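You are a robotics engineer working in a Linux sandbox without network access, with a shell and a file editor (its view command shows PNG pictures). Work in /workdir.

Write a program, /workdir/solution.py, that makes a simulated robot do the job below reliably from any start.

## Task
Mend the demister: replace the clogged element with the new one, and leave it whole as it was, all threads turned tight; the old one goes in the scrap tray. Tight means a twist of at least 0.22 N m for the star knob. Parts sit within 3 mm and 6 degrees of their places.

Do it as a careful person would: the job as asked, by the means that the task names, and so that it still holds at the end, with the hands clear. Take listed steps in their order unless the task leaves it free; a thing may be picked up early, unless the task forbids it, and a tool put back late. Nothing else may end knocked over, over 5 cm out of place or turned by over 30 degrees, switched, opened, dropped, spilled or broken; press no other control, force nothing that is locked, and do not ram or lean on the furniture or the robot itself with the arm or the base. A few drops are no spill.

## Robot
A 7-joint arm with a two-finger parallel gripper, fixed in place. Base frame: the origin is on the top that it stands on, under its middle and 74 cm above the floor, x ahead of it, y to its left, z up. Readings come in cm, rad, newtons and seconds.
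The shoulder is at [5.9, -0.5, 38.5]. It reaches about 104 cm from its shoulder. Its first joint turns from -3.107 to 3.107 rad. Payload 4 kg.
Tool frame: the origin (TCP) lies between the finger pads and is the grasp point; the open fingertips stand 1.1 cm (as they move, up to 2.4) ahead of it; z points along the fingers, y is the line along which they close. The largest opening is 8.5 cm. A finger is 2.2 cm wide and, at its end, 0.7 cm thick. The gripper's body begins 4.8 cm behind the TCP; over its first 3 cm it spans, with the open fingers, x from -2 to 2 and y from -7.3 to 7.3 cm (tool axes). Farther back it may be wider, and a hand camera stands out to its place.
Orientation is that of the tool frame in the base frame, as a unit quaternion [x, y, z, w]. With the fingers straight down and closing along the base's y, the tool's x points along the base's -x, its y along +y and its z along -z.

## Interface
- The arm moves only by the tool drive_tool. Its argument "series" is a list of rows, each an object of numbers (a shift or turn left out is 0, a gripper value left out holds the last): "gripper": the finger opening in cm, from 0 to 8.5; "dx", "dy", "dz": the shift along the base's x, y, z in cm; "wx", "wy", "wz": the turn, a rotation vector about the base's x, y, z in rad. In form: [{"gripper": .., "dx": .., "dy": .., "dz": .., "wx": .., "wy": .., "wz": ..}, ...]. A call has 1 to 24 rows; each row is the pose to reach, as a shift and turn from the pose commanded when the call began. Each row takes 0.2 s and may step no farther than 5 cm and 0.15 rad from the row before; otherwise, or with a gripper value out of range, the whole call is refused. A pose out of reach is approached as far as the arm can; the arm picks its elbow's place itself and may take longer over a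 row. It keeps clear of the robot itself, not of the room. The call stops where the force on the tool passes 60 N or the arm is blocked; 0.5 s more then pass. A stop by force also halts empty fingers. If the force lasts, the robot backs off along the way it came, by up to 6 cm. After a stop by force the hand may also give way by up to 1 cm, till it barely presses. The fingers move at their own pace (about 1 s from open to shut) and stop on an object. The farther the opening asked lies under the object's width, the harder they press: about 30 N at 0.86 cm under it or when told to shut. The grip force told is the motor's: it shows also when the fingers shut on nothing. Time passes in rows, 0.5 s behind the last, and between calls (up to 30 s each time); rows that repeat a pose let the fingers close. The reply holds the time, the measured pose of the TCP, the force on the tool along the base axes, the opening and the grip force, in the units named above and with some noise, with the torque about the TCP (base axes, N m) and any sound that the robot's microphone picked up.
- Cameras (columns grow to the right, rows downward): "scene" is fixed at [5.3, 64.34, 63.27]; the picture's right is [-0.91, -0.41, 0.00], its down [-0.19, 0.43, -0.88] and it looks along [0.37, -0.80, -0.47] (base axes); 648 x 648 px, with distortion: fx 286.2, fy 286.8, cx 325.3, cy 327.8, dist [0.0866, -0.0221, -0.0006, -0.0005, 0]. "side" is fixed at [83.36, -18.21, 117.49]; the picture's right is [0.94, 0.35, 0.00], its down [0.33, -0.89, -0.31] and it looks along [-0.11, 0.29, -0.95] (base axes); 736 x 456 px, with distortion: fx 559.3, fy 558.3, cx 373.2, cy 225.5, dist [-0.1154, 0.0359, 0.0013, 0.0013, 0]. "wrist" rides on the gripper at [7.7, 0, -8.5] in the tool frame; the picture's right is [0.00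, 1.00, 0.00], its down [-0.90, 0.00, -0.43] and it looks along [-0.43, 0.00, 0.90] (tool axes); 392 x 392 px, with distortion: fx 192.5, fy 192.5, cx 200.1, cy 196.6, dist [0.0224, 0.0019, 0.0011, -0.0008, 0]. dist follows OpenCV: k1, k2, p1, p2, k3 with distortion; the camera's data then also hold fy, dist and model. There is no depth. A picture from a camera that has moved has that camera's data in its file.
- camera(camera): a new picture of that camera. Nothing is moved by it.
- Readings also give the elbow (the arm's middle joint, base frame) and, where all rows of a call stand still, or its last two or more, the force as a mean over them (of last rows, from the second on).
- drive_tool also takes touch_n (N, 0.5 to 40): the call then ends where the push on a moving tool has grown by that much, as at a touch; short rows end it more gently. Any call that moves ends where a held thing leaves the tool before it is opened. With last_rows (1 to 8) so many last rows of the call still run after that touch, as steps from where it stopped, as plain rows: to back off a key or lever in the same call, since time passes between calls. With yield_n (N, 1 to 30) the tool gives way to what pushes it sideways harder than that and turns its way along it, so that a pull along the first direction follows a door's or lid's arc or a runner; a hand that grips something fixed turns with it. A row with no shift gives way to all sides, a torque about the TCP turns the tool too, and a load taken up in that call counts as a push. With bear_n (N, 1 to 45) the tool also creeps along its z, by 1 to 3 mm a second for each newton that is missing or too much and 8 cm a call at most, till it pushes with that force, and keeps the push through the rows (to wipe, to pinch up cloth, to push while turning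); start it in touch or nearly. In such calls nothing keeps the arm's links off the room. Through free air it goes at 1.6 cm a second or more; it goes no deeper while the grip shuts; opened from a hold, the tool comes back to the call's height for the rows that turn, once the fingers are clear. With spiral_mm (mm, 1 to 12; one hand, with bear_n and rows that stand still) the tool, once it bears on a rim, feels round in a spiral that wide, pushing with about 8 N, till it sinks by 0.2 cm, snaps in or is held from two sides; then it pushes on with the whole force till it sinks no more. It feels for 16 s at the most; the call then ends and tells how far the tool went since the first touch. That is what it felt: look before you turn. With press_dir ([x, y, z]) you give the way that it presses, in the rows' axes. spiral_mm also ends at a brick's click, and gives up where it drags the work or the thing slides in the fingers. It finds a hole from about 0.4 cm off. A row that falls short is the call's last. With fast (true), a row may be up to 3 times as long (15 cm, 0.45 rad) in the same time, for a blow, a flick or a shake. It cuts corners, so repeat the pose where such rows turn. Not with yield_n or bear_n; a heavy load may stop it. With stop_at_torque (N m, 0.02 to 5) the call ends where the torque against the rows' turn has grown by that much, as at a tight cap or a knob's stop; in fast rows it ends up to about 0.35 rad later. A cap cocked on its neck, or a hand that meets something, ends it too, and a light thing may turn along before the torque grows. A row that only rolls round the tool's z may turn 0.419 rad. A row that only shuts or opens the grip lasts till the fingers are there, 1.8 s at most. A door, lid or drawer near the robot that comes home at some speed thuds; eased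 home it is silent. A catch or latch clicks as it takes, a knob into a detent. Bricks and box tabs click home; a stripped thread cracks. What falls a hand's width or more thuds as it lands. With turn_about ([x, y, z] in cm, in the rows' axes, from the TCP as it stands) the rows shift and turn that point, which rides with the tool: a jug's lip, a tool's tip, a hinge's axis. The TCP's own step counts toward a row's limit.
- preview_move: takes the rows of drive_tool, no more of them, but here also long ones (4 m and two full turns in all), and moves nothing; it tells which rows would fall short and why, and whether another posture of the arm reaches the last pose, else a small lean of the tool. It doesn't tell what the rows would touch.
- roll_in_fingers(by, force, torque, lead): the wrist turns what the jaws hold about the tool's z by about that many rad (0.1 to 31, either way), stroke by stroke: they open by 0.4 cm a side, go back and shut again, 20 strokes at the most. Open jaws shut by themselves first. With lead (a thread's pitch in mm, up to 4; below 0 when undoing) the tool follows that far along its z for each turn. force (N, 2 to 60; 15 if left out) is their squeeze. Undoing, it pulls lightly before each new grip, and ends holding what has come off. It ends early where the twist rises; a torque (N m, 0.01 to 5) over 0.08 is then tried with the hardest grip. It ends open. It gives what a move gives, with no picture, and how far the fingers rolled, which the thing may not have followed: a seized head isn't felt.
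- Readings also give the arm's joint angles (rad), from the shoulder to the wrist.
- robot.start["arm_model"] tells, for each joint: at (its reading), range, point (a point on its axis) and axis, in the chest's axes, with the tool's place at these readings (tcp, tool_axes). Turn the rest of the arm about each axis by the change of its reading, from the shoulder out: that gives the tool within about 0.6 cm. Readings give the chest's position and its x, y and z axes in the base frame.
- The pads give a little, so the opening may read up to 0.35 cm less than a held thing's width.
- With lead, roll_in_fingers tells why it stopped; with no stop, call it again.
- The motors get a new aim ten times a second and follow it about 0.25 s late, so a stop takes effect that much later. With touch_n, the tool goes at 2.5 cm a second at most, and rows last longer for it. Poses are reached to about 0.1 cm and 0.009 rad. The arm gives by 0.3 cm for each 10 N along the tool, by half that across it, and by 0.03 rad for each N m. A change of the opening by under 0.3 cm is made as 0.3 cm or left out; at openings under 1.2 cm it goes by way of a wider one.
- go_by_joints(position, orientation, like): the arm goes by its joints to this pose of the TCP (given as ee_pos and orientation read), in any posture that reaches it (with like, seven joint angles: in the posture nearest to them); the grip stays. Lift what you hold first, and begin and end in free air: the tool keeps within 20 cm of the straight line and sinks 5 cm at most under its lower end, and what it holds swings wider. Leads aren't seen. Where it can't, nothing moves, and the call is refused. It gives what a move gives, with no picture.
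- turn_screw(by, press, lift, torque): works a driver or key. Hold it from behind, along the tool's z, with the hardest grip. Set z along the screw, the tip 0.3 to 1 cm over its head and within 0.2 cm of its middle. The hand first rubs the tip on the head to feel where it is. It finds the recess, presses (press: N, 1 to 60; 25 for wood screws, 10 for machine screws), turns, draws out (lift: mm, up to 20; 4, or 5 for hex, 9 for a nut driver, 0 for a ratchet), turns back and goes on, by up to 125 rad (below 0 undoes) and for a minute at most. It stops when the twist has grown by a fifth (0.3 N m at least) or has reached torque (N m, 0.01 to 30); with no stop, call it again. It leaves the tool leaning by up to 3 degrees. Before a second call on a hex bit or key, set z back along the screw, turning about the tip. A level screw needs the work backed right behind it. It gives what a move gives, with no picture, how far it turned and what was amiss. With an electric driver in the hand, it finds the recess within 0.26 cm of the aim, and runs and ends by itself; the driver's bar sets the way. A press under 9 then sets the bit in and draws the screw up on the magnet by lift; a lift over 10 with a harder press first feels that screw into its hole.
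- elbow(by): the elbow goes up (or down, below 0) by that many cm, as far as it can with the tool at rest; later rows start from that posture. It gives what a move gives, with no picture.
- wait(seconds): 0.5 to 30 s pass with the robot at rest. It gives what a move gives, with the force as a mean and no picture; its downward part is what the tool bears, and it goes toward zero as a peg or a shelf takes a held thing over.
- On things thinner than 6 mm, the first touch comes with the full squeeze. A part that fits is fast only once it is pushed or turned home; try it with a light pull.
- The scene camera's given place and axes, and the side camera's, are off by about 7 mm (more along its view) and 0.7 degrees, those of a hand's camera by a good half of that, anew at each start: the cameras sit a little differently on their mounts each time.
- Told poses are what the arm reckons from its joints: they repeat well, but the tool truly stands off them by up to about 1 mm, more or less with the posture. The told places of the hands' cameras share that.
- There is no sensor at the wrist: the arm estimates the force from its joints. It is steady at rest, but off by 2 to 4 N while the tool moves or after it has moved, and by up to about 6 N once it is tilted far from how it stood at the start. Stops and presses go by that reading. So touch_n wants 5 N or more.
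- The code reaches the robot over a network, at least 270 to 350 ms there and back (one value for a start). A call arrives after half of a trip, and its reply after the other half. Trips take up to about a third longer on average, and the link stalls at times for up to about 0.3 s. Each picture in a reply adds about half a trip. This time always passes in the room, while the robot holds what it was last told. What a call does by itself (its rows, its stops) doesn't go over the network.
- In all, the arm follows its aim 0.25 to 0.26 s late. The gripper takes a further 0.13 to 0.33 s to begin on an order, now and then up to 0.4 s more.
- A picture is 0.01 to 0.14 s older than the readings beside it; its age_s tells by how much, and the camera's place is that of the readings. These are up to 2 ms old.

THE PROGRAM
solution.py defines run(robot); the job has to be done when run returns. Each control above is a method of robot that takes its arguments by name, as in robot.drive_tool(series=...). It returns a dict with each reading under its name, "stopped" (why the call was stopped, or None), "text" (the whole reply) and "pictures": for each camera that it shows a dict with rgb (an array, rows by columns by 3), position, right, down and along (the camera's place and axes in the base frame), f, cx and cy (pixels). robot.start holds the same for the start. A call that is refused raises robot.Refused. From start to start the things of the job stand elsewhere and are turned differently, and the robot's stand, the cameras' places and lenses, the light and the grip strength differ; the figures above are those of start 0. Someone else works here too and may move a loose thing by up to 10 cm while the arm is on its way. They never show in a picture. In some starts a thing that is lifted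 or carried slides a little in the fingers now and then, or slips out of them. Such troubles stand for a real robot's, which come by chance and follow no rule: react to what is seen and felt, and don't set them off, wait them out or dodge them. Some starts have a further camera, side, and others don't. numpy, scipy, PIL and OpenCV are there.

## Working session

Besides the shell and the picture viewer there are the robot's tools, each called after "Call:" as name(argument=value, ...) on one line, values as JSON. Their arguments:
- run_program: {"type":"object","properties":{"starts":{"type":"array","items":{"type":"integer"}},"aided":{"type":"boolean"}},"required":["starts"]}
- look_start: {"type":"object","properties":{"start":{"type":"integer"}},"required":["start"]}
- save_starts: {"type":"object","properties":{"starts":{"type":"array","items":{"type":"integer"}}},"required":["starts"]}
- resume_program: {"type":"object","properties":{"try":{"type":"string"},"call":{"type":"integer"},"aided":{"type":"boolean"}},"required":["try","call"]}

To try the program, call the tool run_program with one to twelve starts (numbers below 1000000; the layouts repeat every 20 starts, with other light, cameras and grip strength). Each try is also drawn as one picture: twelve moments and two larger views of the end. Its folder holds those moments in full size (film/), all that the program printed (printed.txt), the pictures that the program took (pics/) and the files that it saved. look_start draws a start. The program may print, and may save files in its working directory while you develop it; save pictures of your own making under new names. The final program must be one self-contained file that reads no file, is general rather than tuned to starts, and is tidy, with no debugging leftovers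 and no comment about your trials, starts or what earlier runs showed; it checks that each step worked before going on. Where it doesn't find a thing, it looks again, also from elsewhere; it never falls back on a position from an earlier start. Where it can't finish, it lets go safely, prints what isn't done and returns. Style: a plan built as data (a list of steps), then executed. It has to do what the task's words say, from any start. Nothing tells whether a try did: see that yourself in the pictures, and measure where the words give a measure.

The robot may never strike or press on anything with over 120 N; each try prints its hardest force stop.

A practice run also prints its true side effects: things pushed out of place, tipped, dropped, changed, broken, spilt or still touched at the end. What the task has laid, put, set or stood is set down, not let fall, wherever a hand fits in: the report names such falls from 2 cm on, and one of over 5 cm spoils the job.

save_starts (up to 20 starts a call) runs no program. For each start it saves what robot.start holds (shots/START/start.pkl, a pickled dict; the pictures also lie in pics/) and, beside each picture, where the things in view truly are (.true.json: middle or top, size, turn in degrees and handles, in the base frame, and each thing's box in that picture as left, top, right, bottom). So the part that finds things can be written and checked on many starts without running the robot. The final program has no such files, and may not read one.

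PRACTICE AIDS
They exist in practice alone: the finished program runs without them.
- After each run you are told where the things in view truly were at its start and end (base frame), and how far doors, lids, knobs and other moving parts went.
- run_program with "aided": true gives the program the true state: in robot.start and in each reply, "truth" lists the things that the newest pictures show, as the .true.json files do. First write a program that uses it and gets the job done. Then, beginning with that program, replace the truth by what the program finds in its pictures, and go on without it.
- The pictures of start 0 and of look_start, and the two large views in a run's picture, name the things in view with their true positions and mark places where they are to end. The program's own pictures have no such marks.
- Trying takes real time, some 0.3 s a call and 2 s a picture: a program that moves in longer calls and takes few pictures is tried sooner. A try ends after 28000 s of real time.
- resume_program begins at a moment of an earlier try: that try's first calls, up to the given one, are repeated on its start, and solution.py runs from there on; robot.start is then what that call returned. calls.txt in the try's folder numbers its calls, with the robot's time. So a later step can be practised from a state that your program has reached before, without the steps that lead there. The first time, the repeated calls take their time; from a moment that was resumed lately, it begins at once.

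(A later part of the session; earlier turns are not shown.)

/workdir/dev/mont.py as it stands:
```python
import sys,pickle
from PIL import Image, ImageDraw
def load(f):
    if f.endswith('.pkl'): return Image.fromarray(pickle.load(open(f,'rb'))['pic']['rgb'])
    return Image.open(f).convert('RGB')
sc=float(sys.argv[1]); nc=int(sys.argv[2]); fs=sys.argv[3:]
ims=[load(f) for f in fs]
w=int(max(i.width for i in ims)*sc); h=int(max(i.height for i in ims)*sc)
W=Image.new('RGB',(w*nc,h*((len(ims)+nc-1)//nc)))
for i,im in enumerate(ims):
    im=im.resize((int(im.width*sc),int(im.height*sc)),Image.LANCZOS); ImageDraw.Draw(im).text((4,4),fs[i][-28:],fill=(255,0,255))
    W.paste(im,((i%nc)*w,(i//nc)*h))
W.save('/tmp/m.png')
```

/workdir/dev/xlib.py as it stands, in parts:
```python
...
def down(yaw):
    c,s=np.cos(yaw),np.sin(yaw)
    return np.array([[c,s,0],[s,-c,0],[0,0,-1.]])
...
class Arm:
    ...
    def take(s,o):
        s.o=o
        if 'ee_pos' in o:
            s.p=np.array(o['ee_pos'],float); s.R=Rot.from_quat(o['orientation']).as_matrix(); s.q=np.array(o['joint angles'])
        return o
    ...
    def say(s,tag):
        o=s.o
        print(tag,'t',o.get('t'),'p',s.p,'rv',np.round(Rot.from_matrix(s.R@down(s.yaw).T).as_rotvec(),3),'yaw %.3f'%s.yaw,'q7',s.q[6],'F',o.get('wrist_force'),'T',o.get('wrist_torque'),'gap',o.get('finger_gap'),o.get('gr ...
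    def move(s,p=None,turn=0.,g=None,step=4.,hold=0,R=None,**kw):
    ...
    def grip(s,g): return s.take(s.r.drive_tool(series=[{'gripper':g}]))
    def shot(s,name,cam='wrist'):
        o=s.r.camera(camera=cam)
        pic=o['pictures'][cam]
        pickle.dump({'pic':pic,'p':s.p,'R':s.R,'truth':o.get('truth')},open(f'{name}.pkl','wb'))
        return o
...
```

View /tmp/m.png

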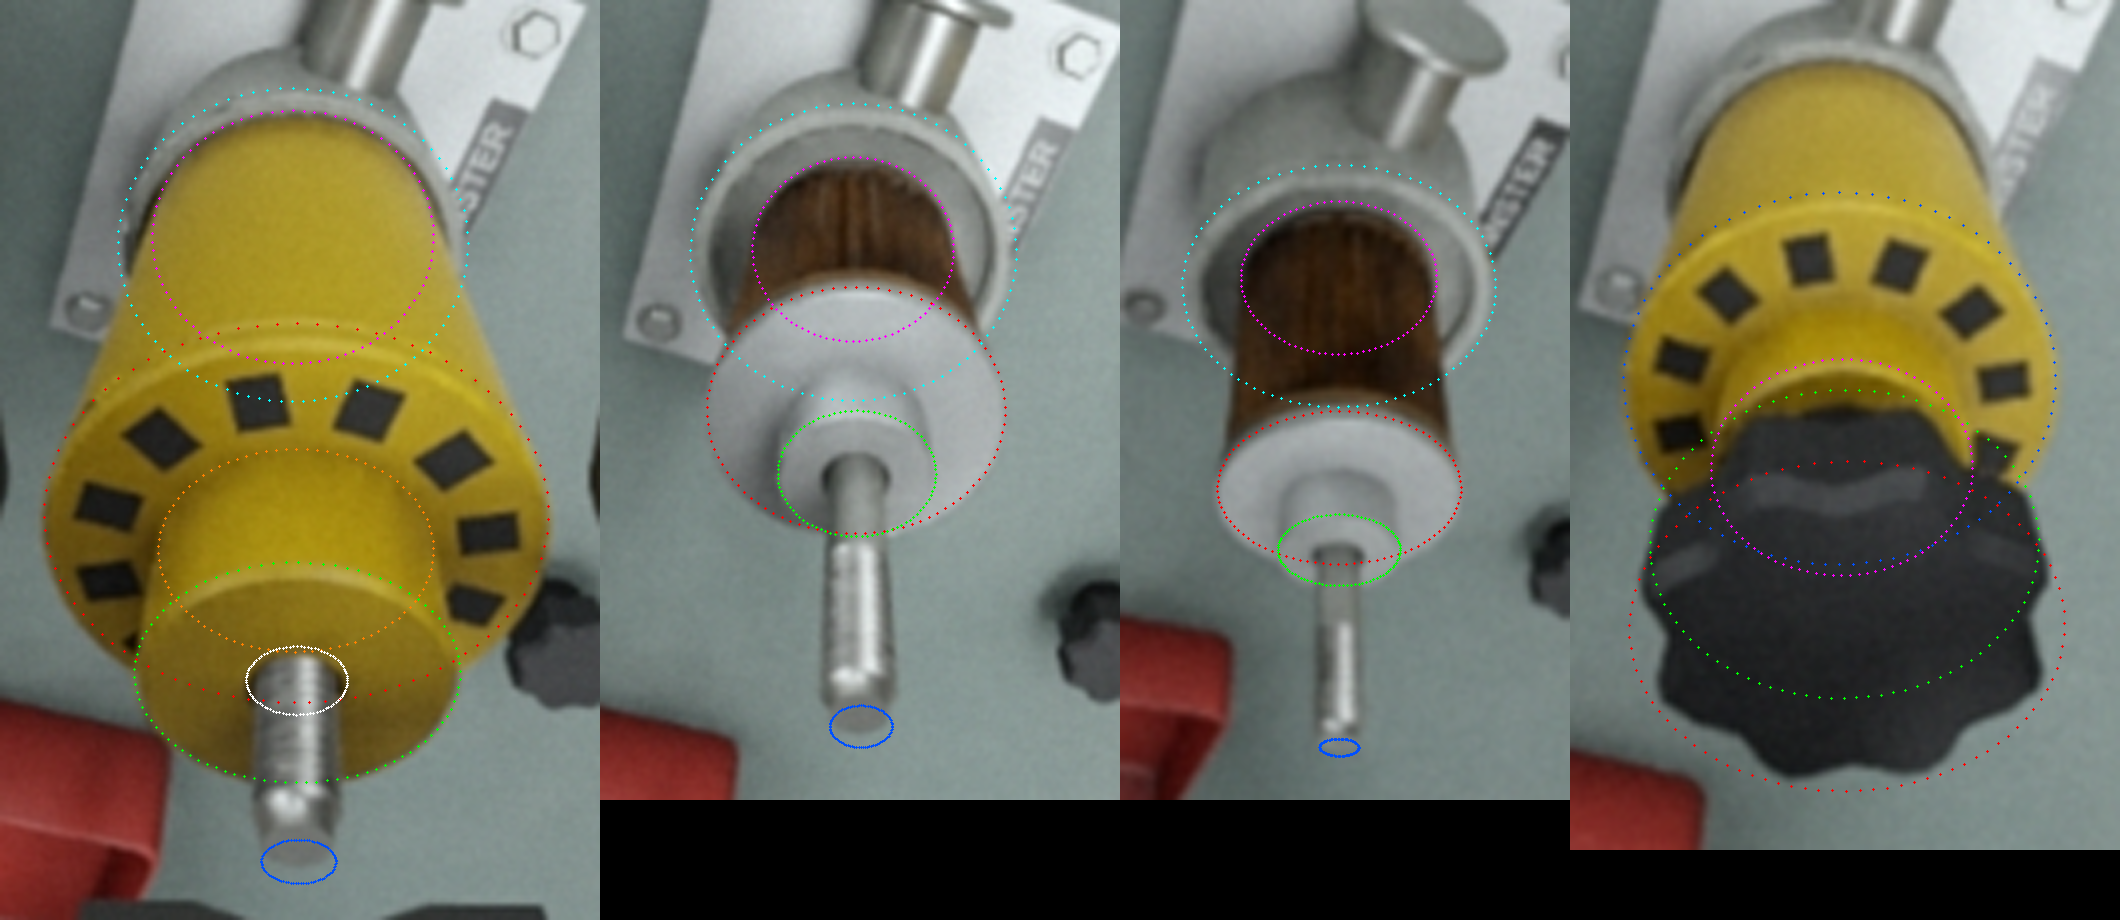

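```bash
cd /workdir/dev; tail -12 ../runs/003_start0/calls.txt; cat > e3.py <<'EOF'
def run(robot):
    A=Arm(robot)
    A.take(robot.wait(seconds=0.5)); A.say('s')
    k=np.array([60.,19.03]); az=.338
    def show(tag,*names):
        o=A.shot(tag)
        print('  ',tag,[(t['name'],t.get('centre'),t.get('tilt')) for t in o['truth'] if t['name'] in names])
    def rel(**kw):
        A.take(robot.drive_tool(series=[kw])); print('  rel',kw,A.p,np.round(Rot.from_matrix(A.R@down(A.yaw).T).as_rotvec()[:2],3))
    A.move([*k,20]); A.say('a')
    for d in (.04,.04,.04,.04,.04,-.04,-.04,-.04,-.04,-.04): rel(dx=d)
    for d in (.04,.04,.04,.04,-.04,-.04,-.04,-.04): rel(dy=d)
    rel(dx=0); rel(dx=0)
    def go(x,y,z,**kw):
        A.move([x,y,z],**kw)
        for i in range(2):
            e=np.array([x,y,z])-A.p
            if abs(e[:2]).max()<.04: break
            rel(dx=e[0]*.7,dy=e[1]*.7)
    # disc
    go(*k,13.4,g=4.5); show('disc_pre'); A.grip(1.0); A.say('disc grip'); show('disc_g')
    A.move([*k,21],step=1); A.say('up'); show('disc_held','baffle disc')
    A.move([70,6,21]); A.move([70,6,4.5]); show('disc_low'); A.move([70,6,1.5],step=.3,touch_n=6); A.say('touch'); A.grip(4.5)
    A.move([70,6,7]); show('disc_park7','baffle disc'); A.move([70,6,12],g=8.5); show('disc_park12'); A.move([70,6,20]); show('disc_park20')
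    go(*k,20); show('old20'); go(*k,13,g=7); show('old13'); A.move([*k,9.5],step=.3,touch_n=6); A.say('palm touch')
    go(*k,max(11.1,A.p[2]+.3)); show('old_pre'); A.grip(3.9); A.say('old grip'); show('old_g')
    A.move([*k,25],step=1.5); A.say('up'); show('old_held','clogged element')
    A.move([29,21,25],turn=.4); show('tray'); A.move([29,21,9]); A.move([29,21,5],step=.3,touch_n=6); A.say('touch'); A.grip(6.5); A.move([29,21,22]); show('old_in','clogged element')
    A.move([*k,22],turn=-.4,g=8.5); show('empty22'); A.move([*k,17]); show('empty17'); A.move([*k,22])
    e=(85.9,12)
    A.move([*e,22],turn=-.2); show('new22'); go(*e,12); show('new12'); go(*e,6.5); show('new_pre'); A.grip(3.9); A.say('new grip'); show('new_g')
    A.move([*e,25],step=2); show('new_held','element'); A.move([*k,25],turn=.2); go(*k,23); show('new_over','element')
    A.move([*k,10.5],step=.5,touch_n=8); A.say('new in'); A.grip(7); show('new_in','element'); A.move([*k,21]); show('new_in21','element')
    go(70,6,21); go(70,6,2.8,g=4.5); A.grip(1.0); A.say('disc grip'); A.move([70,6,21]); go(*k,19.5); show('disc_over','baffle disc')
    A.move([*k,12.5],step=.3,touch_n=7); A.say('disc in'); A.grip(4.5); A.move([*k,22],g=8.5); show('disc_in','baffle disc')
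    A.move([60,2.95,22]); go(60,2.95,7.2); A.grip(5.0); A.say('hood grip'); A.move([60,2.95,25]); go(*k,24); show('hood_over','filter hood')
    A.move([*k,11],step=.5,touch_n=8); A.say('hood in'); A.grip(8.5); A.move([*k,22]); show('hood_in','filter hood')
    A.move([48,5,22]); go(48,5,2.6,g=6.5); show('knob_pre'); A.grip(3.2); A.say('knob grip'); A.move([48,5,21]); go(*k,19.5); show('knob_over','star knob')
    A.move([*k,16.5],step=.2,touch_n=6); A.say('knob on'); show('knob_on','star knob')
    for i in range(3):
        o=A.take(robot.roll_in_fingers(by=20,lead=1.25,force=20,torque=0.4)); A.say('roll'); print(o['text'].split('1.0]]')[-1]); show('t%d'%i,'star knob')
        if o['stopped']: break
    A.move([*k,25],g=8.5)
EOF
cat xlib.py e3.py > ../solution.py
```

```text
59 274.9 s camera
60 276.3 s drive_tool
61 276.6 s camera
62 277.2 s camera
63 278.8 s drive_tool
64 280.2 s drive_tool
65 280.6 s camera
66 281.2 s camera
67 283.0 s drive_tool
68 285.0 s drive_tool
69 285.4 s camera
70 286.0 s camera
```

Call:
resume_program(try="runs/003_start0", call=63, aided=true)

```text
start 0: the program crashed; ended at 369 s after 68 calls; force stops 0; side effects: none; picture: runs/004_start0/film.png
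truly, at the start (base frame, cm): element middle [85.9, 12.0, 3.0], turned 29.0 degrees; filter hood middle [60.0, 19.0, 9.5], turned 0.0 degrees; star knob middle [60.0, 19.0, 15.7], turned 0.0 degrees; scrap tray top [29.0, 21.0, 0.4], turned 0.0 degrees
truly, at the end (base frame, cm): element middle [85.9, 12.0, 3.0], turned 29.0 degrees; baffle disc middle [70.1, 5.9, 0.8], turned 0.0 degrees; filter hood middle [60.0, 2.9, 4.9], turned 0.0 degrees; star knob middle [48.0, 5.0, 1.4], turned -178.0 degrees; clogged element middle [29.0, 21.0, 3.4], turned 24.0 degrees; scrap tray top [29.0, 21.0, 0.4], turned 0.0 degrees; leaflet middle [89.2, 45.5, 13.3], turned 16.0 degrees
ot []
   disc_park7 [('baffle disc', [70.1, 5.9, 0.8], 0)]
   disc_park12 []
   disc_park20 []
  rel {'dx': np.float64(0.034999999999998005), 'dy': np.float64(0.05600000000000129)} [60.   19.06 20.01] [-0.004  0.001]
   old20 []
  rel {'dx': np.float64(-0.04200000000000159), 'dy': np.float64(0.049000000000000196)} [60.01 19.06 13.02] [-0.004  0.001]
   old13 []
palm touch t 334.5 p [59.99 19.01 10.77] rv [ 0.009 -0.005  0.   ] yaw 0.338 q7 -0.042 F [-0.1, -0.7, -0.8] T [0.13, -0.07, 0.01] gap 6.99 0.0 stop stopped in row 11: the force on the tool changed by as much as was asked; the commanded pose now lies on the row's line, as far along as the tool got []
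   old_pre []
old grip t 338.7 p [59.99 19.03 11.05] rv [-0.004  0.001  0.   ] yaw 0.338 q7 -0.049 F [-0.2, -0.8, -1.2] T [0.12, -0.11, -0.01] gap 4.53 17.5 stop None []
   old_g []
up t 342.2 p [59.96 19.04 25.04] rv [-0.002  0.002  0.   ] yaw 0.338 q7 -0.038 F [-1.1, -0.9, -2.5] T [0.1, -0.22, -0.06] gap 4.53 17.6 stop None []
   old_held [('clogged element', [60.0, 19.0, 21.6], 0)]
   tray []
touch t 351.0 p [29.03 20.99  6.87] rv [-0.001  0.002 -0.   ] yaw 0.743 q7 -0.26 F [-1.3, 0.2, 1.3] T [0.11, -0.19, 0.02] gap 4.53 17.9 stop stopped in row 9: the force on the tool changed by as much as was asked; the commanded pose now lies on the row's line, as far along as the tool got []
   old_in [('clogged element', [29.0, 21.0, 3.4], 0)]
   empty22 []
   empty17 []
   new22 []
Traceback (most recent call last):
  File "solution.py", line 80, in run
    A.move([*e,22],turn=-.2); show('new22'); go(*e,12); show('new12'); go(*e,6.5); show('new_pre'); A.grip(3.9); A.say('new grip'); show('new_g')
                                             ~~^^^^^^^
  File "solution.py", line 68, in go
    rel(dx=e[0]*.7,dy=e[1]*.7)
    ~~~^^^^^^^^^^^^^^^^^^^^^^^
  File "solution.py", line 58, in rel
    A.take(robot.drive_tool(series=[kw])); print('  rel',kw,A.p,np.round(Rot.from_matrix(A.R@down(A.yaw).T).as_rotvec()[:2],3))
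           ~~~~~~~~~~~~~~~~^^^^^^^^^^^^^
Refused: row 1 steps farther than a row can; nothing moved
```

```bash
cd /workdir/runs; cat $(ls -d */ | tail -1)/printed.txt | cut -c1-260 | sed 's/; the commanded pose now.*//' | head -90
```

```text
s t 280.1 p [59.93 18.97 21.96] rv [-0.     0.002 -0.   ] yaw 0.340 q7 -0.04 F [-1.3, 0.5, -0.6] T [0.06, -0.23, 0.07] gap 8.49 0.0 stop None []
a t 281.2 p [60.01 19.02 20.04] rv [ 0.003 -0.004  0.   ] yaw 0.338 q7 -0.042 F [-0.7, -0.6, -0.3] T [0.16, -0.22, -0.06] gap 8.49 0.2 stop None []
  rel {'dx': 0.04} [60.06 19.03 20.  ] [ 0.003 -0.004]
  rel {'dx': 0.04} [60.06 19.03 20.01] [ 0.003 -0.004]
  rel {'dx': 0.04} [60.14 19.1  20.02] [ 0.003 -0.004]
  rel {'dx': 0.04} [60.15 19.09 20.03] [ 0.003 -0.004]
  rel {'dx': 0.04} [60.15 19.09 20.02] [ 0.003 -0.004]
  rel {'dx': -0.04} [60.15 19.09 20.02] [ 0.003 -0.004]
  rel {'dx': -0.04} [60.15 19.1  20.02] [ 0.003 -0.004]
  rel {'dx': -0.04} [60.15 19.09 20.02] [ 0.003 -0.004]
  rel {'dx': -0.04} [60.07 19.06 20.01] [ 0.003 -0.004]
  rel {'dx': -0.04} [60.07 19.06 20.  ] [ 0.003 -0.004]
  rel {'dy': 0.04} [60.07 19.06 20.  ] [ 0.003 -0.004]
  rel {'dy': 0.04} [60.01 19.16 20.  ] [ 0.003 -0.004]
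  rel {'dy': 0.04} [60.01 19.15 20.  ] [ 0.003 -0.004]
  rel {'dy': 0.04} [60.01 19.15 20.  ] [ 0.003 -0.004]
  rel {'dy': -0.04} [60.01 19.16 20.  ] [ 0.003 -0.004]
  rel {'dy': -0.04} [60.01 19.16 20.  ] [ 0.003 -0.004]
  rel {'dy': -0.04} [60.01 19.15 20.  ] [ 0.003 -0.004]
  rel {'dy': -0.04} [60.07 19.05 20.  ] [ 0.003 -0.004]
  rel {'dx': 0} [60.06 19.06 19.99] [ 0.003 -0.004]
  rel {'dx': 0} [60.07 19.06 19.99] [ 0.003 -0.004]
   disc_pre []
disc grip t 306.2 p [59.98 19.01 13.47] rv [-0.     0.002 -0.   ] yaw 0.340 q7 -0.047 F [-0.4, 0.0, -0.2] T [0.08, -0.15, 0.09] gap 2.19 29.8 stop None []
   disc_g []
up t 309.2 p [59.92 19.03 20.96] rv [ 0.002  0.002 -0.   ] yaw 0.340 q7 -0.042 F [0.6, -0.1, -1.4] T [0.05, 0.0, -0.01] gap 2.19 29.7 stop None []
   disc_held [('baffle disc', [60.0, 19.0, 18.9], 0)]
   disc_low []
touch t 316.9 p [70.01  5.98  2.85] rv [-0.003 -0.007 -0.   ] yaw 0.340 q7 0.204 F [0.6, -1.8, -0.2] T [0.32, 0.03, 0.0] gap 2.19 29.8 stop stopped in row 9: the force on the tool changed by as much as was asked
   disc_park7 [('baffle disc', [70.1, 5.9, 0.8], 0)]
   disc_park12 []
   disc_park20 []
  rel {'dx': np.float64(0.034999999999998005), 'dy': np.float64(0.05600000000000129)} [60.   19.06 20.01] [-0.004  0.001]
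   old20 []
  rel {'dx': np.float64(-0.04200000000000159), 'dy': np.float64(0.049000000000000196)} [60.01 19.06 13.02] [-0.004  0.001]
   old13 []
palm touch t 334.5 p [59.99 19.01 10.77] rv [ 0.009 -0.005  0.   ] yaw 0.338 q7 -0.042 F [-0.1, -0.7, -0.8] T [0.13, -0.07, 0.01] gap 6.99 0.0 stop stopped in row 11: the force on the tool changed by as much as was asked
   old_pre []
old grip t 338.7 p [59.99 19.03 11.05] rv [-0.004  0.001  0.   ] yaw 0.338 q7 -0.049 F [-0.2, -0.8, -1.2] T [0.12, -0.11, -0.01] gap 4.53 17.5 stop None []
   old_g []
up t 342.2 p [59.96 19.04 25.04] rv [-0.002  0.002  0.   ] yaw 0.338 q7 -0.038 F [-1.1, -0.9, -2.5] T [0.1, -0.22, -0.06] gap 4.53 17.6 stop None []
   old_held [('clogged element', [60.0, 19.0, 21.6], 0)]
   tray []
touch t 351.0 p [29.03 20.99  6.87] rv [-0.001  0.002 -0.   ] yaw 0.743 q7 -0.26 F [-1.3, 0.2, 1.3] T [0.11, -0.19, 0.02] gap 4.53 17.9 stop stopped in row 9: the force on the tool changed by as much as was asked
   old_in [('clogged element', [29.0, 21.0, 3.4], 0)]
   empty22 []
   empty17 []
   new22 []
Traceback (most recent call last):
  File "solution.py", line 80, in run
    A.move([*e,22],turn=-.2); show('new22'); go(*e,12); show('new12'); go(*e,6.5); show('new_pre'); A.grip(3.9); A.say('new grip'); show('new_g')
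                                             ~~^^^^^^^
  File "solution.py", line 68, in go
    rel(dx=e[0]*.7,dy=e[1]*.7)
    ~~~^^^^^^^^^^^^^^^^^^^^^^^
  File "solution.py", line 58, in rel
    A.take(robot.drive_tool(series=[kw])); print('  rel',kw,A.p,np.round(Rot.from_matrix(A.R@down(A.yaw).T).as_rotvec()[:2],3))
           ~~~~~~~~~~~~~~~~^^^^^^^^^^^^^
Refused: row 1 steps farther than a row can; nothing moved
```

```bash
cd /workdir/runs/004_start0; python3 /workdir/dev/mont.py 1.25 4 disc_pre.pkl disc_held.pkl disc_park7.pkl disc_park20.pkl old13.pkl old_held.pkl tray.pkl old_in.pkl empty17.pkl new22.pkl; tail -8 calls.txt
```

```text
123 358.9 s drive_tool
124 359.3 s camera
125 361.5 s drive_tool
126 361.9 s camera
127 363.4 s drive_tool
128 366.1 s drive_tool
129 366.5 s camera
130 368.1 s drive_tool
```

View /tmp/m.png

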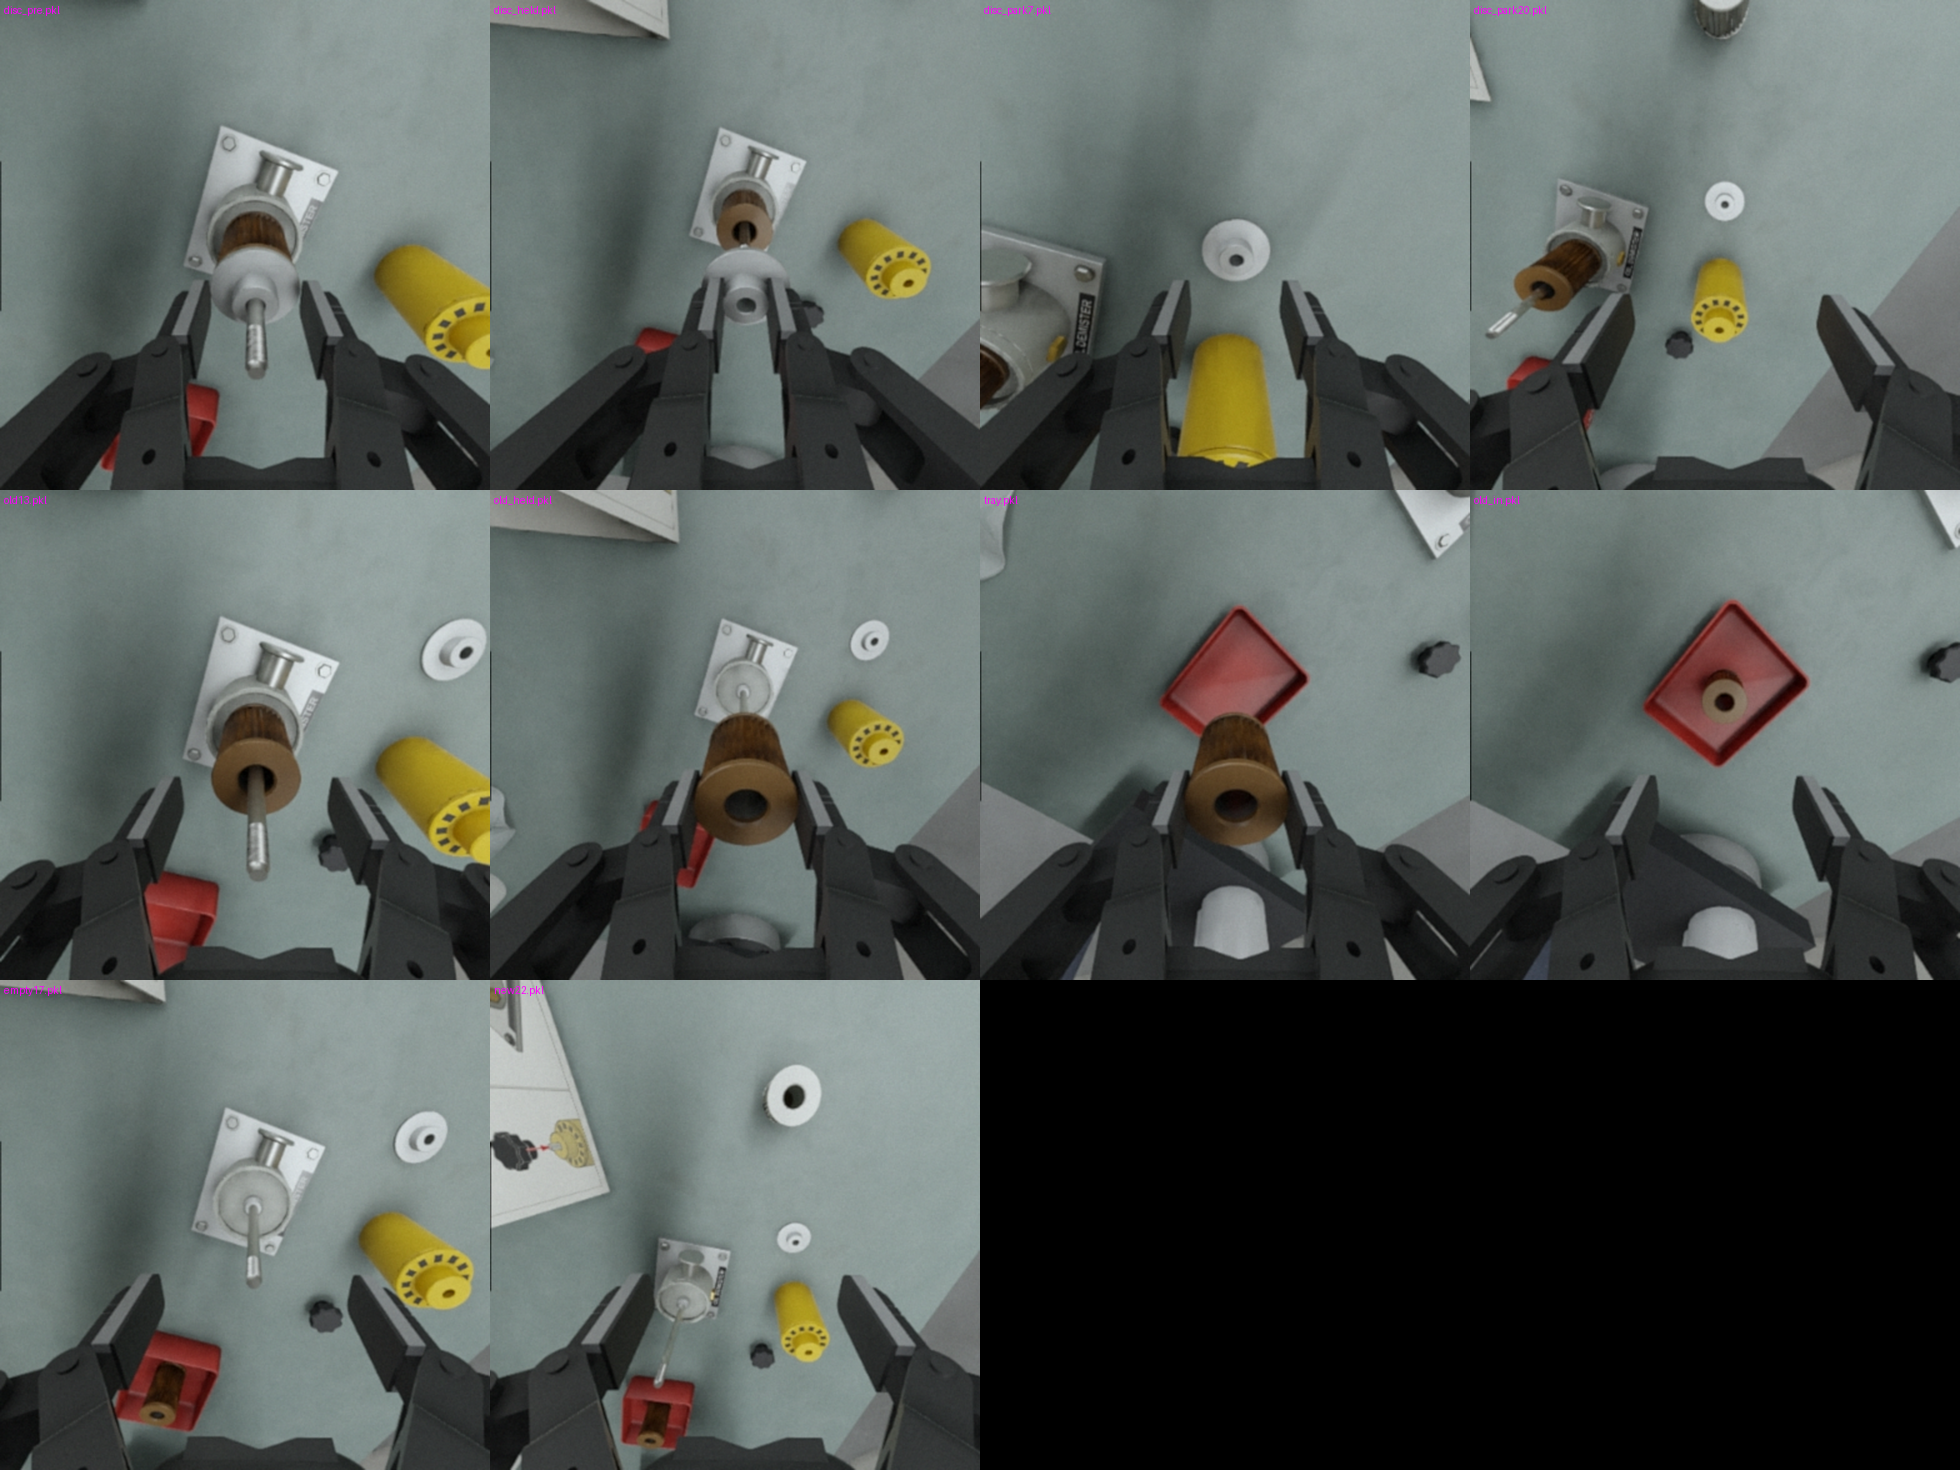

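```bash
cd /workdir/dev; cat > e4.py <<'EOF'
def run(robot):
    A=Arm(robot)
    A.take(robot.wait(seconds=0.5)); A.say('s')
    k=np.array([60.,19.03]); az=.338
    def show(tag,*names):
        o=A.shot(tag)
        print('  ',tag,[(t['name'],t.get('centre'),t.get('tilt')) for t in o['truth'] if t['name'] in names])
    def go(x,y,z,**kw):
        A.move([x,y,z],**kw)
        for i in range(2):
            e=np.array([x,y,z])-A.p
            if abs(e[:2]).max()<.05 or abs(e).max()>1: break
            A.take(robot.drive_tool(series=[dict(dx=e[0]*.7,dy=e[1]*.7)]))
    e=np.array((85.9,12)); a=np.arctan2(12,79.9)
    R=Rot.from_rotvec(np.array([np.sin(a),-np.cos(a),0])*0.42).as_matrix()@down(a)
    A.move([*(e-[6,1]),22],R=R); A.say('lean'); show('new22')
    A.move(np.array([*e,5.2])-R[:,2]*6,R=R); A.say('lean'); show('new12')
    A.move([*e,5.2],R=R); A.say('lean');show('new_pre'); A.grip(3.7); A.say('new grip'); show('new_g')
    A.move([*e,9],R=R); A.move([74,18,9],R=R); show('new_heldt','element'); A.move([74,18,4],R=R,step=.3,touch_n=6); A.say('touch'); A.grip(7.5)
    A.move(A.p-R[:,2]*6,R=R); A.move([74,18,20]); show('new20','element')
    A.move([74,18,12]); show('new12b'); go(74,18,6.45); show('new_pre2'); A.grip(3.6); A.say('new grip');
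    A.move([74,18,24],step=2); show('new_held','element'); A.move([*k,24],turn=.2); go(*k,23); show('new_over','element')
    A.move([*k,10.5],step=.5,touch_n=8); A.say('new in'); A.grip(7); show('new_in','element'); A.move([*k,21]); show('new_in21','element')
    go(70.06,5.95,21); go(70.06,5.95,2.8,g=4.5); A.grip(1.0); A.say('disc grip'); A.move([70,6,21]); go(*k,19.0); show('disc_over','baffle disc')
    for off in (.25,.15):
        go(k[0]+off,k[1],18.6); A.move([k[0]+off,k[1],16],step=.2,touch_n=6); A.say('disc try %.2f'%off); show('x','baffle disc'); A.move([*A.p[:2],19],step=1)
    go(*k,18.6)
    A.move([*k,12.5],step=.3,touch_n=7); A.say('disc in'); A.grip(4.5); A.move([*k,22],g=8.5); show('disc_in','baffle disc')
    A.move([60,2.95,22]); go(60,2.95,7.2); A.grip(5.0); A.say('hood grip'); A.move([60,2.95,25]); go(*k,24); show('hood_over','filter hood')
    A.move([*k,11],step=.5,touch_n=8); A.say('hood in'); A.grip(8.5); A.move([*k,22]); show('hood_in','filter hood')
    A.move([48,5,22]); go(48,5,2.6,g=6.5); show('knob_pre'); A.grip(3.2); A.say('knob grip'); A.move([48,5,21]); go(*k,19.0); show('knob_over','star knob')
    A.move([*k,16.5],step=.2,touch_n=6); A.say('knob on'); show('knob_on','star knob')
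    for i in range(3):
        o=A.take(robot.roll_in_fingers(by=20,lead=1.25,force=20,torque=0.4)); A.say('roll'); print(o['text'].split('1.0]]')[-1]); show('t%d'%i,'star knob')
        if o['stopped']: break
    A.move([*k,25],g=8.5)
EOF
cat xlib.py e4.py > ../solution.py
```

```text
(no output)
```

Call:
resume_program(try="runs/004_start0", call=127, aided=true)

```text
start 0: the program ran to its end; ended at 666 s after 85 calls; force stops 0; side effects: none; picture: runs/005_start0/film.png
truly, at the start (base frame, cm): element middle [85.9, 12.0, 3.0], turned 29.0 degrees; filter hood middle [60.0, 19.0, 9.5], turned 0.0 degrees; star knob middle [60.0, 19.0, 15.7], turned 0.0 degrees; scrap tray top [29.0, 21.0, 0.4], turned 0.0 degrees
truly, at the end (base frame, cm): element middle [60.0, 19.1, 7.6], turned 40.0 degrees; baffle disc middle [60.0, 19.0, 11.4], turned 0.0 degrees; filter hood middle [67.1, 4.6, 3.0], turned -76.0 degrees; star knob middle [60.0, 19.0, 15.7], turned -177.0 degrees; clogged element middle [43.2, 16.9, 2.3], turned 71.0 degrees; scrap tray top [29.0, 21.0, 0.4], turned 0.0 degrees; scrap tray middle [29.0, 21.0, 2.0], turned 0.0 degrees; leaflet middle [89.2, 45.5, 13.3], turned 16.0 degrees
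[60.3, 19.1, 16.4], 1)]
disc try 0.15 t 429.5 p [60.08 19.   18.25] rv [ 0.    -0.002 -0.   ] yaw 0.344 q7 -0.026 F [-2.5, 0.3, 1.4] T [0.05, -0.34, -0.03] gap 2.19 29.6 stop stopped in row 5: the force on the tool changed by as much as was asked; the commanded pose now lies on the row's line, as far along as the tool got []
   x [('baffle disc', [60.2, 19.0, 16.3], 0)]
disc in t 437.1 p [60.01 19.05 13.42] rv [-0.003  0.004  0.   ] yaw 0.344 q7 -0.03 F [-1.3, -0.2, -0.5] T [0.05, -0.13, 0.06] gap 2.19 29.7 stop stopped in row 21: the force on the tool changed by as much as was asked; the commanded pose now lies on the row's line, as far along as the tool got []
   disc_in [('baffle disc', [60.0, 19.0, 11.4], 0)]
hood grip t 447.0 p [60.02  2.94  7.13] rv [-0.004  0.001  0.   ] yaw 0.344 q7 0.239 F [1.1, 0.7, -1.1] T [-0.05, 0.11, -0.09] gap 5.97 26.2 stop None []
   hood_over [('filter hood', [67.1, 4.6, 3.0], 90)]
hood in t 459.3 p [60.04 19.01 11.  ] rv [ 0.002  0.002 -0.   ] yaw 0.346 q7 -0.028 F [-1.3, -0.6, -0.2] T [0.17, -0.23, -0.12] gap 5.01 0.1 stop None []
   hood_in [('filter hood', [67.1, 4.6, 3.0], 90)]
   knob_pre []
knob grip t 469.8 p [48.01  5.01  2.58] rv [-0.002  0.002  0.   ] yaw 0.344 q7 0.147 F [-1.3, -0.3, 1.4] T [0.12, -0.28, 0.01] gap 4.17 24.6 stop None []
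   knob_over [('star knob', [60.0, 19.0, 17.7], 1)]
knob on t 478.0 p [59.97 19.02 17.65] rv [-0.002 -0.     0.   ] yaw 0.346 q7 -0.031 F [0.1, -1.4, 0.4] T [0.16, 0.0, -0.04] gap 4.17 24.6 stop stopped in row 8: the force on the tool changed by as much as was asked; the commanded pose now lies on the row's line, as far along as the tool got []
   knob_on [('star knob', [60.0, 19.0, 16.4], 0)]
roll t 544.0 p [60.06 19.05 17.51] rv [ 0.008 -0.001  0.   ] yaw -2.977 q7 -2.855 F [-1.3, 0.8, -0.2] T [-0.05, -0.28, 0.05] gap 6.12 0.0 stop None []

fingers rolled: 15.882
strokes: 6
   t0 [('star knob', [60.0, 19.0, 16.1], 0)]
roll t 607.1 p [60.05 19.07 17.36] rv [-0.001 -0.008 -0.   ] yaw -2.979 q7 -2.862 F [-1.1, 0.2, 0.2] T [0.08, -0.16, -0.02] gap 6.12 0.1 stop None []

fingers rolled: 12.566
strokes: 5
   t1 [('star knob', [60.0, 19.0, 15.8], 0)]
roll t 663.7 p [60.04 19.08 17.34] rv [-0.007 -0.     0.   ] yaw -1.896 q7 -1.932 F [-0.8, -0.2, -0.6] T [0.01, -0.17, -0.1] gap 6.12 0.0 stop the twist at the wrist rose to the torque asked for []

fingers rolled: 8.762
strokes: 5
stopped: the twist at the wrist rose to the torque asked for
   t2 [('star knob', [60.0, 19.0, 15.7], 0)]
```

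```bash
cd /workdir/runs; cat $(ls -d */ | tail -1)/printed.txt | cut -c1-260 | sed 's/; the commanded pose now.*//' | head -40
```

```text
s t 362.7 p [61.3  18.99 20.11] rv [-0.004 -0.001  0.   ] yaw 0.325 q7 -0.056 F [-0.6, -0.4, -0.7] T [0.14, -0.15, 0.06] gap 8.52 0.0 stop None []
lean t 364.8 p [79.89 10.95 21.95] rv [ 0.058 -0.414 -0.   ] yaw 0.144 q7 -0.037 F [-2.3, 0.3, -2.6] T [0.08, -0.56, 0.09] gap 8.52 0.0 stop None []
   new22 []
lean t 367.0 p [83.53 11.77 10.68] rv [ 0.062 -0.416 -0.   ] yaw 0.154 q7 -0.026 F [-0.6, -1.6, -1.2] T [0.43, -0.36, 0.31] gap 8.52 0.0 stop None []
   new12 []
lean t 368.9 p [85.9  11.91  5.26] rv [ 0.062 -0.416 -0.   ] yaw 0.152 q7 -0.017 F [-1.7, -0.4, 0.0] T [0.2, -0.37, 0.08] gap 8.52 0.2 stop None []
   new_pre []
new grip t 371.6 p [85.91 11.98  5.24] rv [ 0.059 -0.418 -0.001] yaw 0.146 q7 -0.03 F [-2.5, 0.4, 0.1] T [0.08, -0.48, 0.03] gap 4.53 23.2 stop None []
   new_g []
   new_heldt [('element', [74.0, 17.9, 6.9], 0)]
touch t 379.6 p [74.09 18.04  5.23] rv [ 0.062 -0.422 -0.   ] yaw 0.152 q7 -0.187 F [0.9, -0.3, 0.5] T [0.13, 0.03, 0.07] gap 4.53 23.4 stop stopped in row 17: the force on the tool changed by as much as was asked
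   new20 [('element', [74.1, 18.0, 3.0], 0)]
   new12b []
   new_pre2 []
new grip t 391.6 p [74.02 17.98  6.37] rv [-0.002 -0.004 -0.   ] yaw 0.146 q7 -0.113 F [-0.9, -0.2, 0.0] T [0.02, -0.14, -0.03] gap 4.53 24.1 stop None []
   new_held [('element', [74.0, 17.9, 20.6], 0)]
   new_over [('element', [60.0, 19.1, 19.5], 0)]
new in t 407.8 p [59.94 19.05 10.98] rv [ 0.    -0.002 -0.   ] yaw 0.344 q7 -0.031 F [-1.2, 0.9, 0.9] T [-0.15, -0.24, -0.01] gap 4.53 23.9 stop stopped in row 13: the force on the tool changed by as much as was asked
   new_in [('element', [60.0, 19.1, 7.6], 0)]
   new_in21 [('element', [60.0, 19.1, 7.6], 0)]
disc grip t 417.9 p [70.02  5.93  2.79] rv [ 0.    -0.002 -0.   ] yaw 0.344 q7 0.223 F [-0.1, -0.1, -0.6] T [-0.02, -0.1, -0.02] gap 2.19 30.2 stop None []
   disc_over [('baffle disc', [60.1, 19.1, 17.0], 0)]
disc try 0.25 t 425.0 p [60.3  19.08 18.4 ] rv [-0.003  0.006  0.   ] yaw 0.344 q7 -0.024 F [-0.6, -0.5, 1.7] T [0.17, -0.09, -0.01] gap 2.19 29.6 stop stopped in row 4: the force on the tool changed by as much as was asked
   x [('baffle disc', [60.3, 19.1, 16.4], 1)]
disc try 0.15 t 429.5 p [60.08 19.   18.25] rv [ 0.    -0.002 -0.   ] yaw 0.344 q7 -0.026 F [-2.5, 0.3, 1.4] T [0.05, -0.34, -0.03] gap 2.19 29.6 stop stopped in row 5: the force on the tool changed by as much as was asked
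   x [('baffle disc', [60.2, 19.0, 16.3], 0)]
disc in t 437.1 p [60.01 19.05 13.42] rv [-0.003  0.004  0.   ] yaw 0.344 q7 -0.03 F [-1.3, -0.2, -0.5] T [0.05, -0.13, 0.06] gap 2.19 29.7 stop stopped in row 21: the force on the tool changed by as much as was asked
   disc_in [('baffle disc', [60.0, 19.0, 11.4], 0)]
hood grip t 447.0 p [60.02  2.94  7.13] rv [-0.004  0.001  0.   ] yaw 0.344 q7 0.239 F [1.1, 0.7, -1.1] T [-0.05, 0.11, -0.09] gap 5.97 26.2 stop None []
   hood_over [('filter hood', [67.1, 4.6, 3.0], 90)]
hood in t 459.3 p [60.04 19.01 11.  ] rv [ 0.002  0.002 -0.   ] yaw 0.346 q7 -0.028 F [-1.3, -0.6, -0.2] T [0.17, -0.23, -0.12] gap 5.01 0.1 stop None []
   hood_in [('filter hood', [67.1, 4.6, 3.0], 90)]
   knob_pre []
knob grip t 469.8 p [48.01  5.01  2.58] rv [-0.002  0.002  0.   ] yaw 0.344 q7 0.147 F [-1.3, -0.3, 1.4] T [0.12, -0.28, 0.01] gap 4.17 24.6 stop None []
   knob_over [('star knob', [60.0, 19.0, 17.7], 1)]
knob on t 478.0 p [59.97 19.02 17.65] rv [-0.002 -0.     0.   ] yaw 0.346 q7 -0.031 F [0.1, -1.4, 0.4] T [0.16, 0.0, -0.04] gap 4.17 24.6 stop stopped in row 8: the force on the tool changed by as much as was asked
   knob_on [('star knob', [60.0, 19.0, 16.4], 0)]
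roll t 544.0 p [60.06 19.05 17.51] rv [ 0.008 -0.001  0.   ] yaw -2.977 q7 -2.855 F [-1.3, 0.8, -0.2] T [-0.05, -0.28, 0.05] gap 6.12 0.0 stop None []

fingers rolled: 15.882
```

```bash
cd /workdir/runs/005_start0; sed -n '128,215p' calls.txt | awk '{printf "%s ", $0; if (NR%4==0) print ""}'; python3 /workdir/dev/mont.py 1.1 4 new22.pkl new12.pkl new_heldt.pkl new20.pkl new_held.pkl new_in21.pkl disc_in.pkl hood_over.pkl hood_in.pkl knob_pre.pkl knob_over.pkl t2.pkl
```

```text
128 362.7 s wait 129 364.8 s drive_tool 130 365.2 s camera 131 367.0 s drive_tool 
132 367.5 s camera 133 368.9 s drive_tool 134 369.4 s camera 135 371.6 s drive_tool 
136 372.0 s camera 137 373.2 s drive_tool 138 374.9 s drive_tool 139 375.2 s camera 
140 379.6 s drive_tool 141 381.3 s drive_tool 142 382.6 s drive_tool 143 384.8 s drive_tool 
144 385.1 s camera 145 386.6 s drive_tool 146 386.9 s camera 147 388.3 s drive_tool 
148 389.4 s drive_tool 149 389.7 s camera 150 391.6 s drive_tool 151 394.3 s drive_tool 
152 394.7 s camera 153 396.9 s drive_tool 154 397.9 s drive_tool 155 399.0 s drive_tool 
156 400.1 s drive_tool 157 400.4 s camera 158 404.1 s drive_tool 159 407.8 s drive_tool 
160 409.5 s drive_tool 161 409.9 s camera 162 411.5 s drive_tool 163 411.9 s camera 
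164 413.9 s drive_tool 165 416.0 s drive_tool 166 417.9 s drive_tool 167 419.8 s drive_tool 
168 421.6 s drive_tool 169 422.0 s camera 170 423.2 s drive_tool 171 425.0 s drive_tool 
172 425.4 s camera 173 426.6 s drive_tool 174 427.6 s drive_tool 175 429.5 s drive_tool 
176 429.8 s camera 177 431.1 s drive_tool 178 432.1 s drive_tool 179 437.1 s drive_tool 
180 438.8 s drive_tool 181 440.2 s drive_tool 182 440.6 s camera 183 442.6 s drive_tool 
184 444.3 s drive_tool 185 445.4 s drive_tool 186 447.0 s drive_tool 187 448.6 s drive_tool 
188 450.5 s drive_tool 189 451.6 s drive_tool 190 451.9 s camera 191 455.8 s drive_tool 
192 459.3 s drive_tool 193 461.1 s drive_tool 194 462.8 s drive_tool 195 463.2 s camera 
196 465.4 s drive_tool 197 467.3 s drive_tool 198 467.7 s camera 199 469.8 s drive_tool 
200 471.9 s drive_tool 201 473.9 s drive_tool 202 475.0 s drive_tool 203 475.4 s camera 
204 478.0 s drive_tool 205 478.4 s camera 206 544.0 s roll_in_fingers 207 544.3 s camera 
208 607.1 s roll_in_fingers 209 607.5 s camera 210 663.7 s roll_in_fingers 211 664.1 s camera 
212 665.5 s drive_tool 
```

View /tmp/m.png

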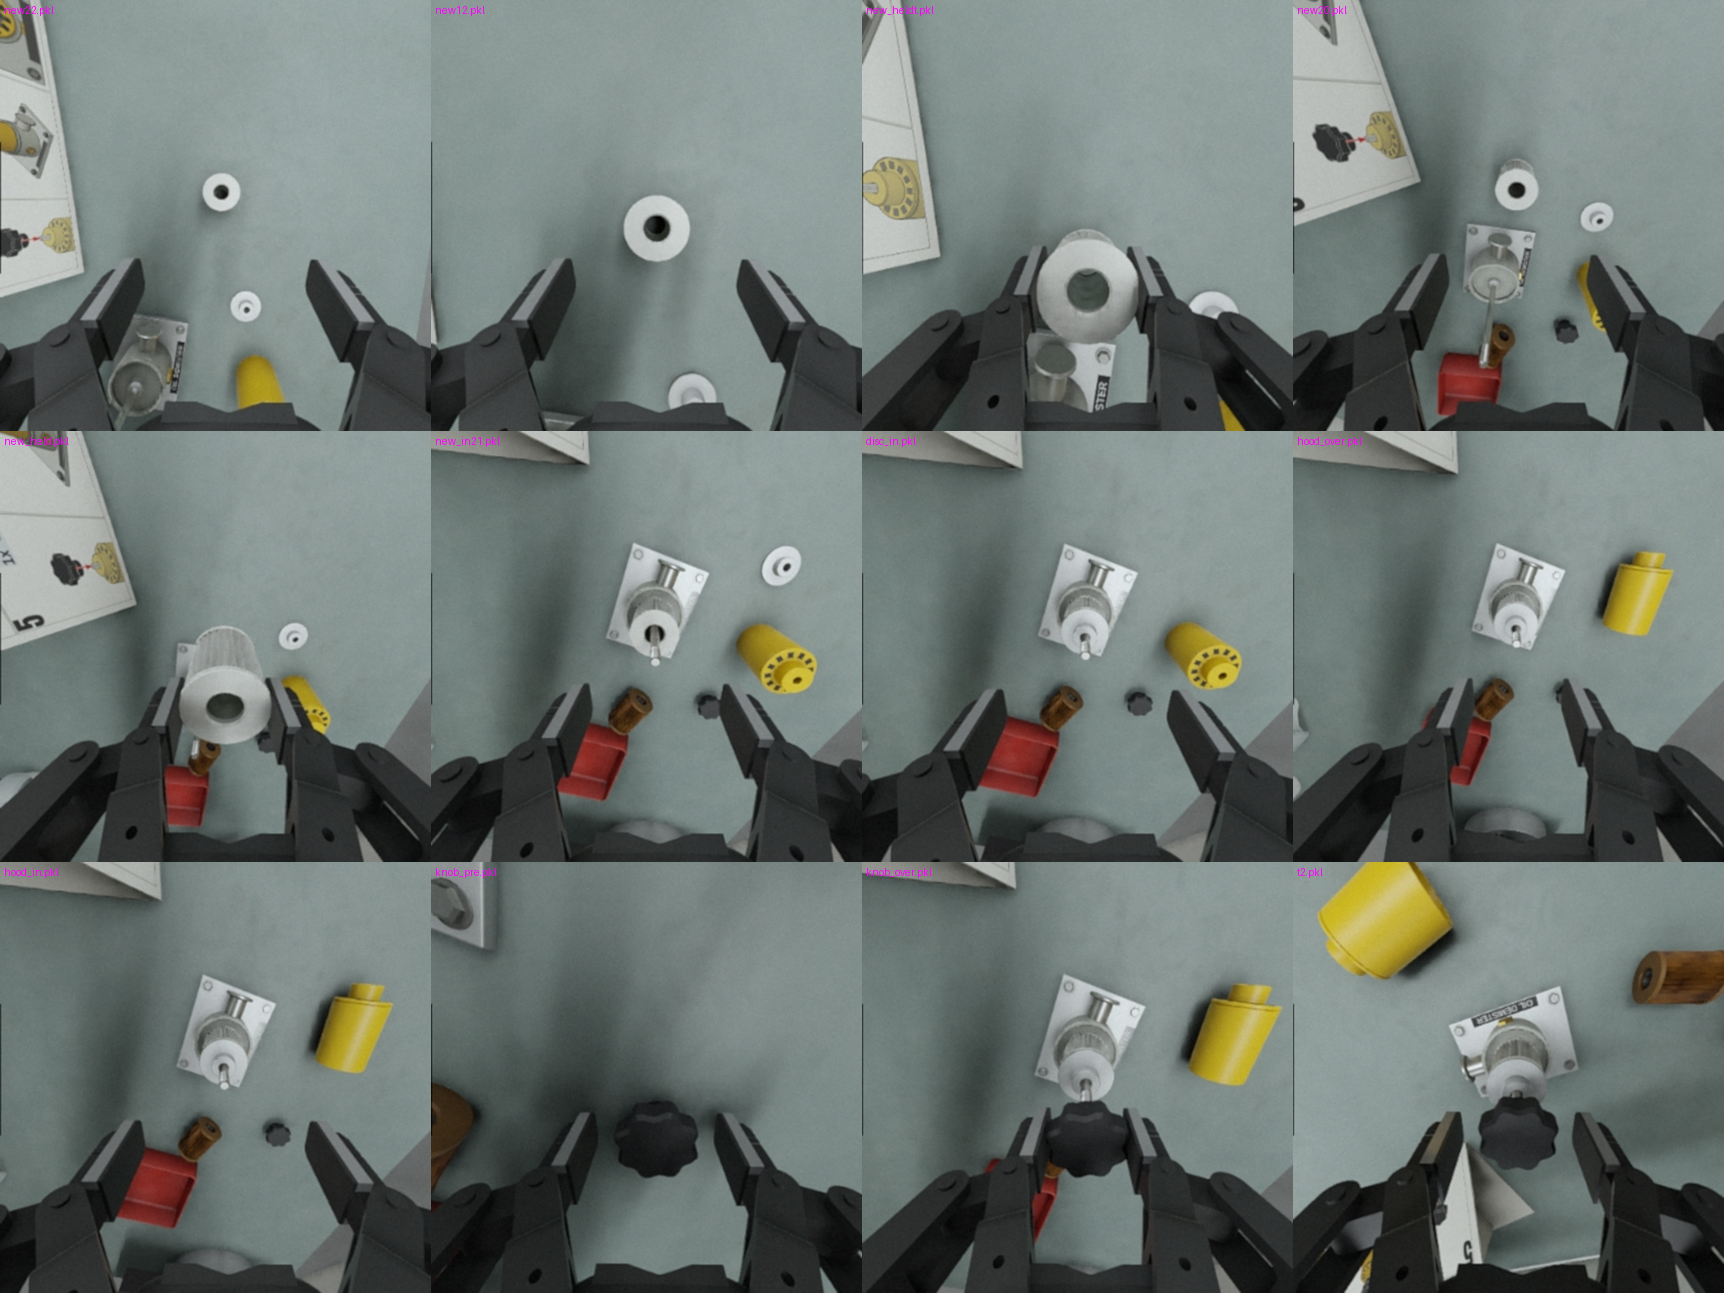

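View /workdir/runs/005_start0/film.png

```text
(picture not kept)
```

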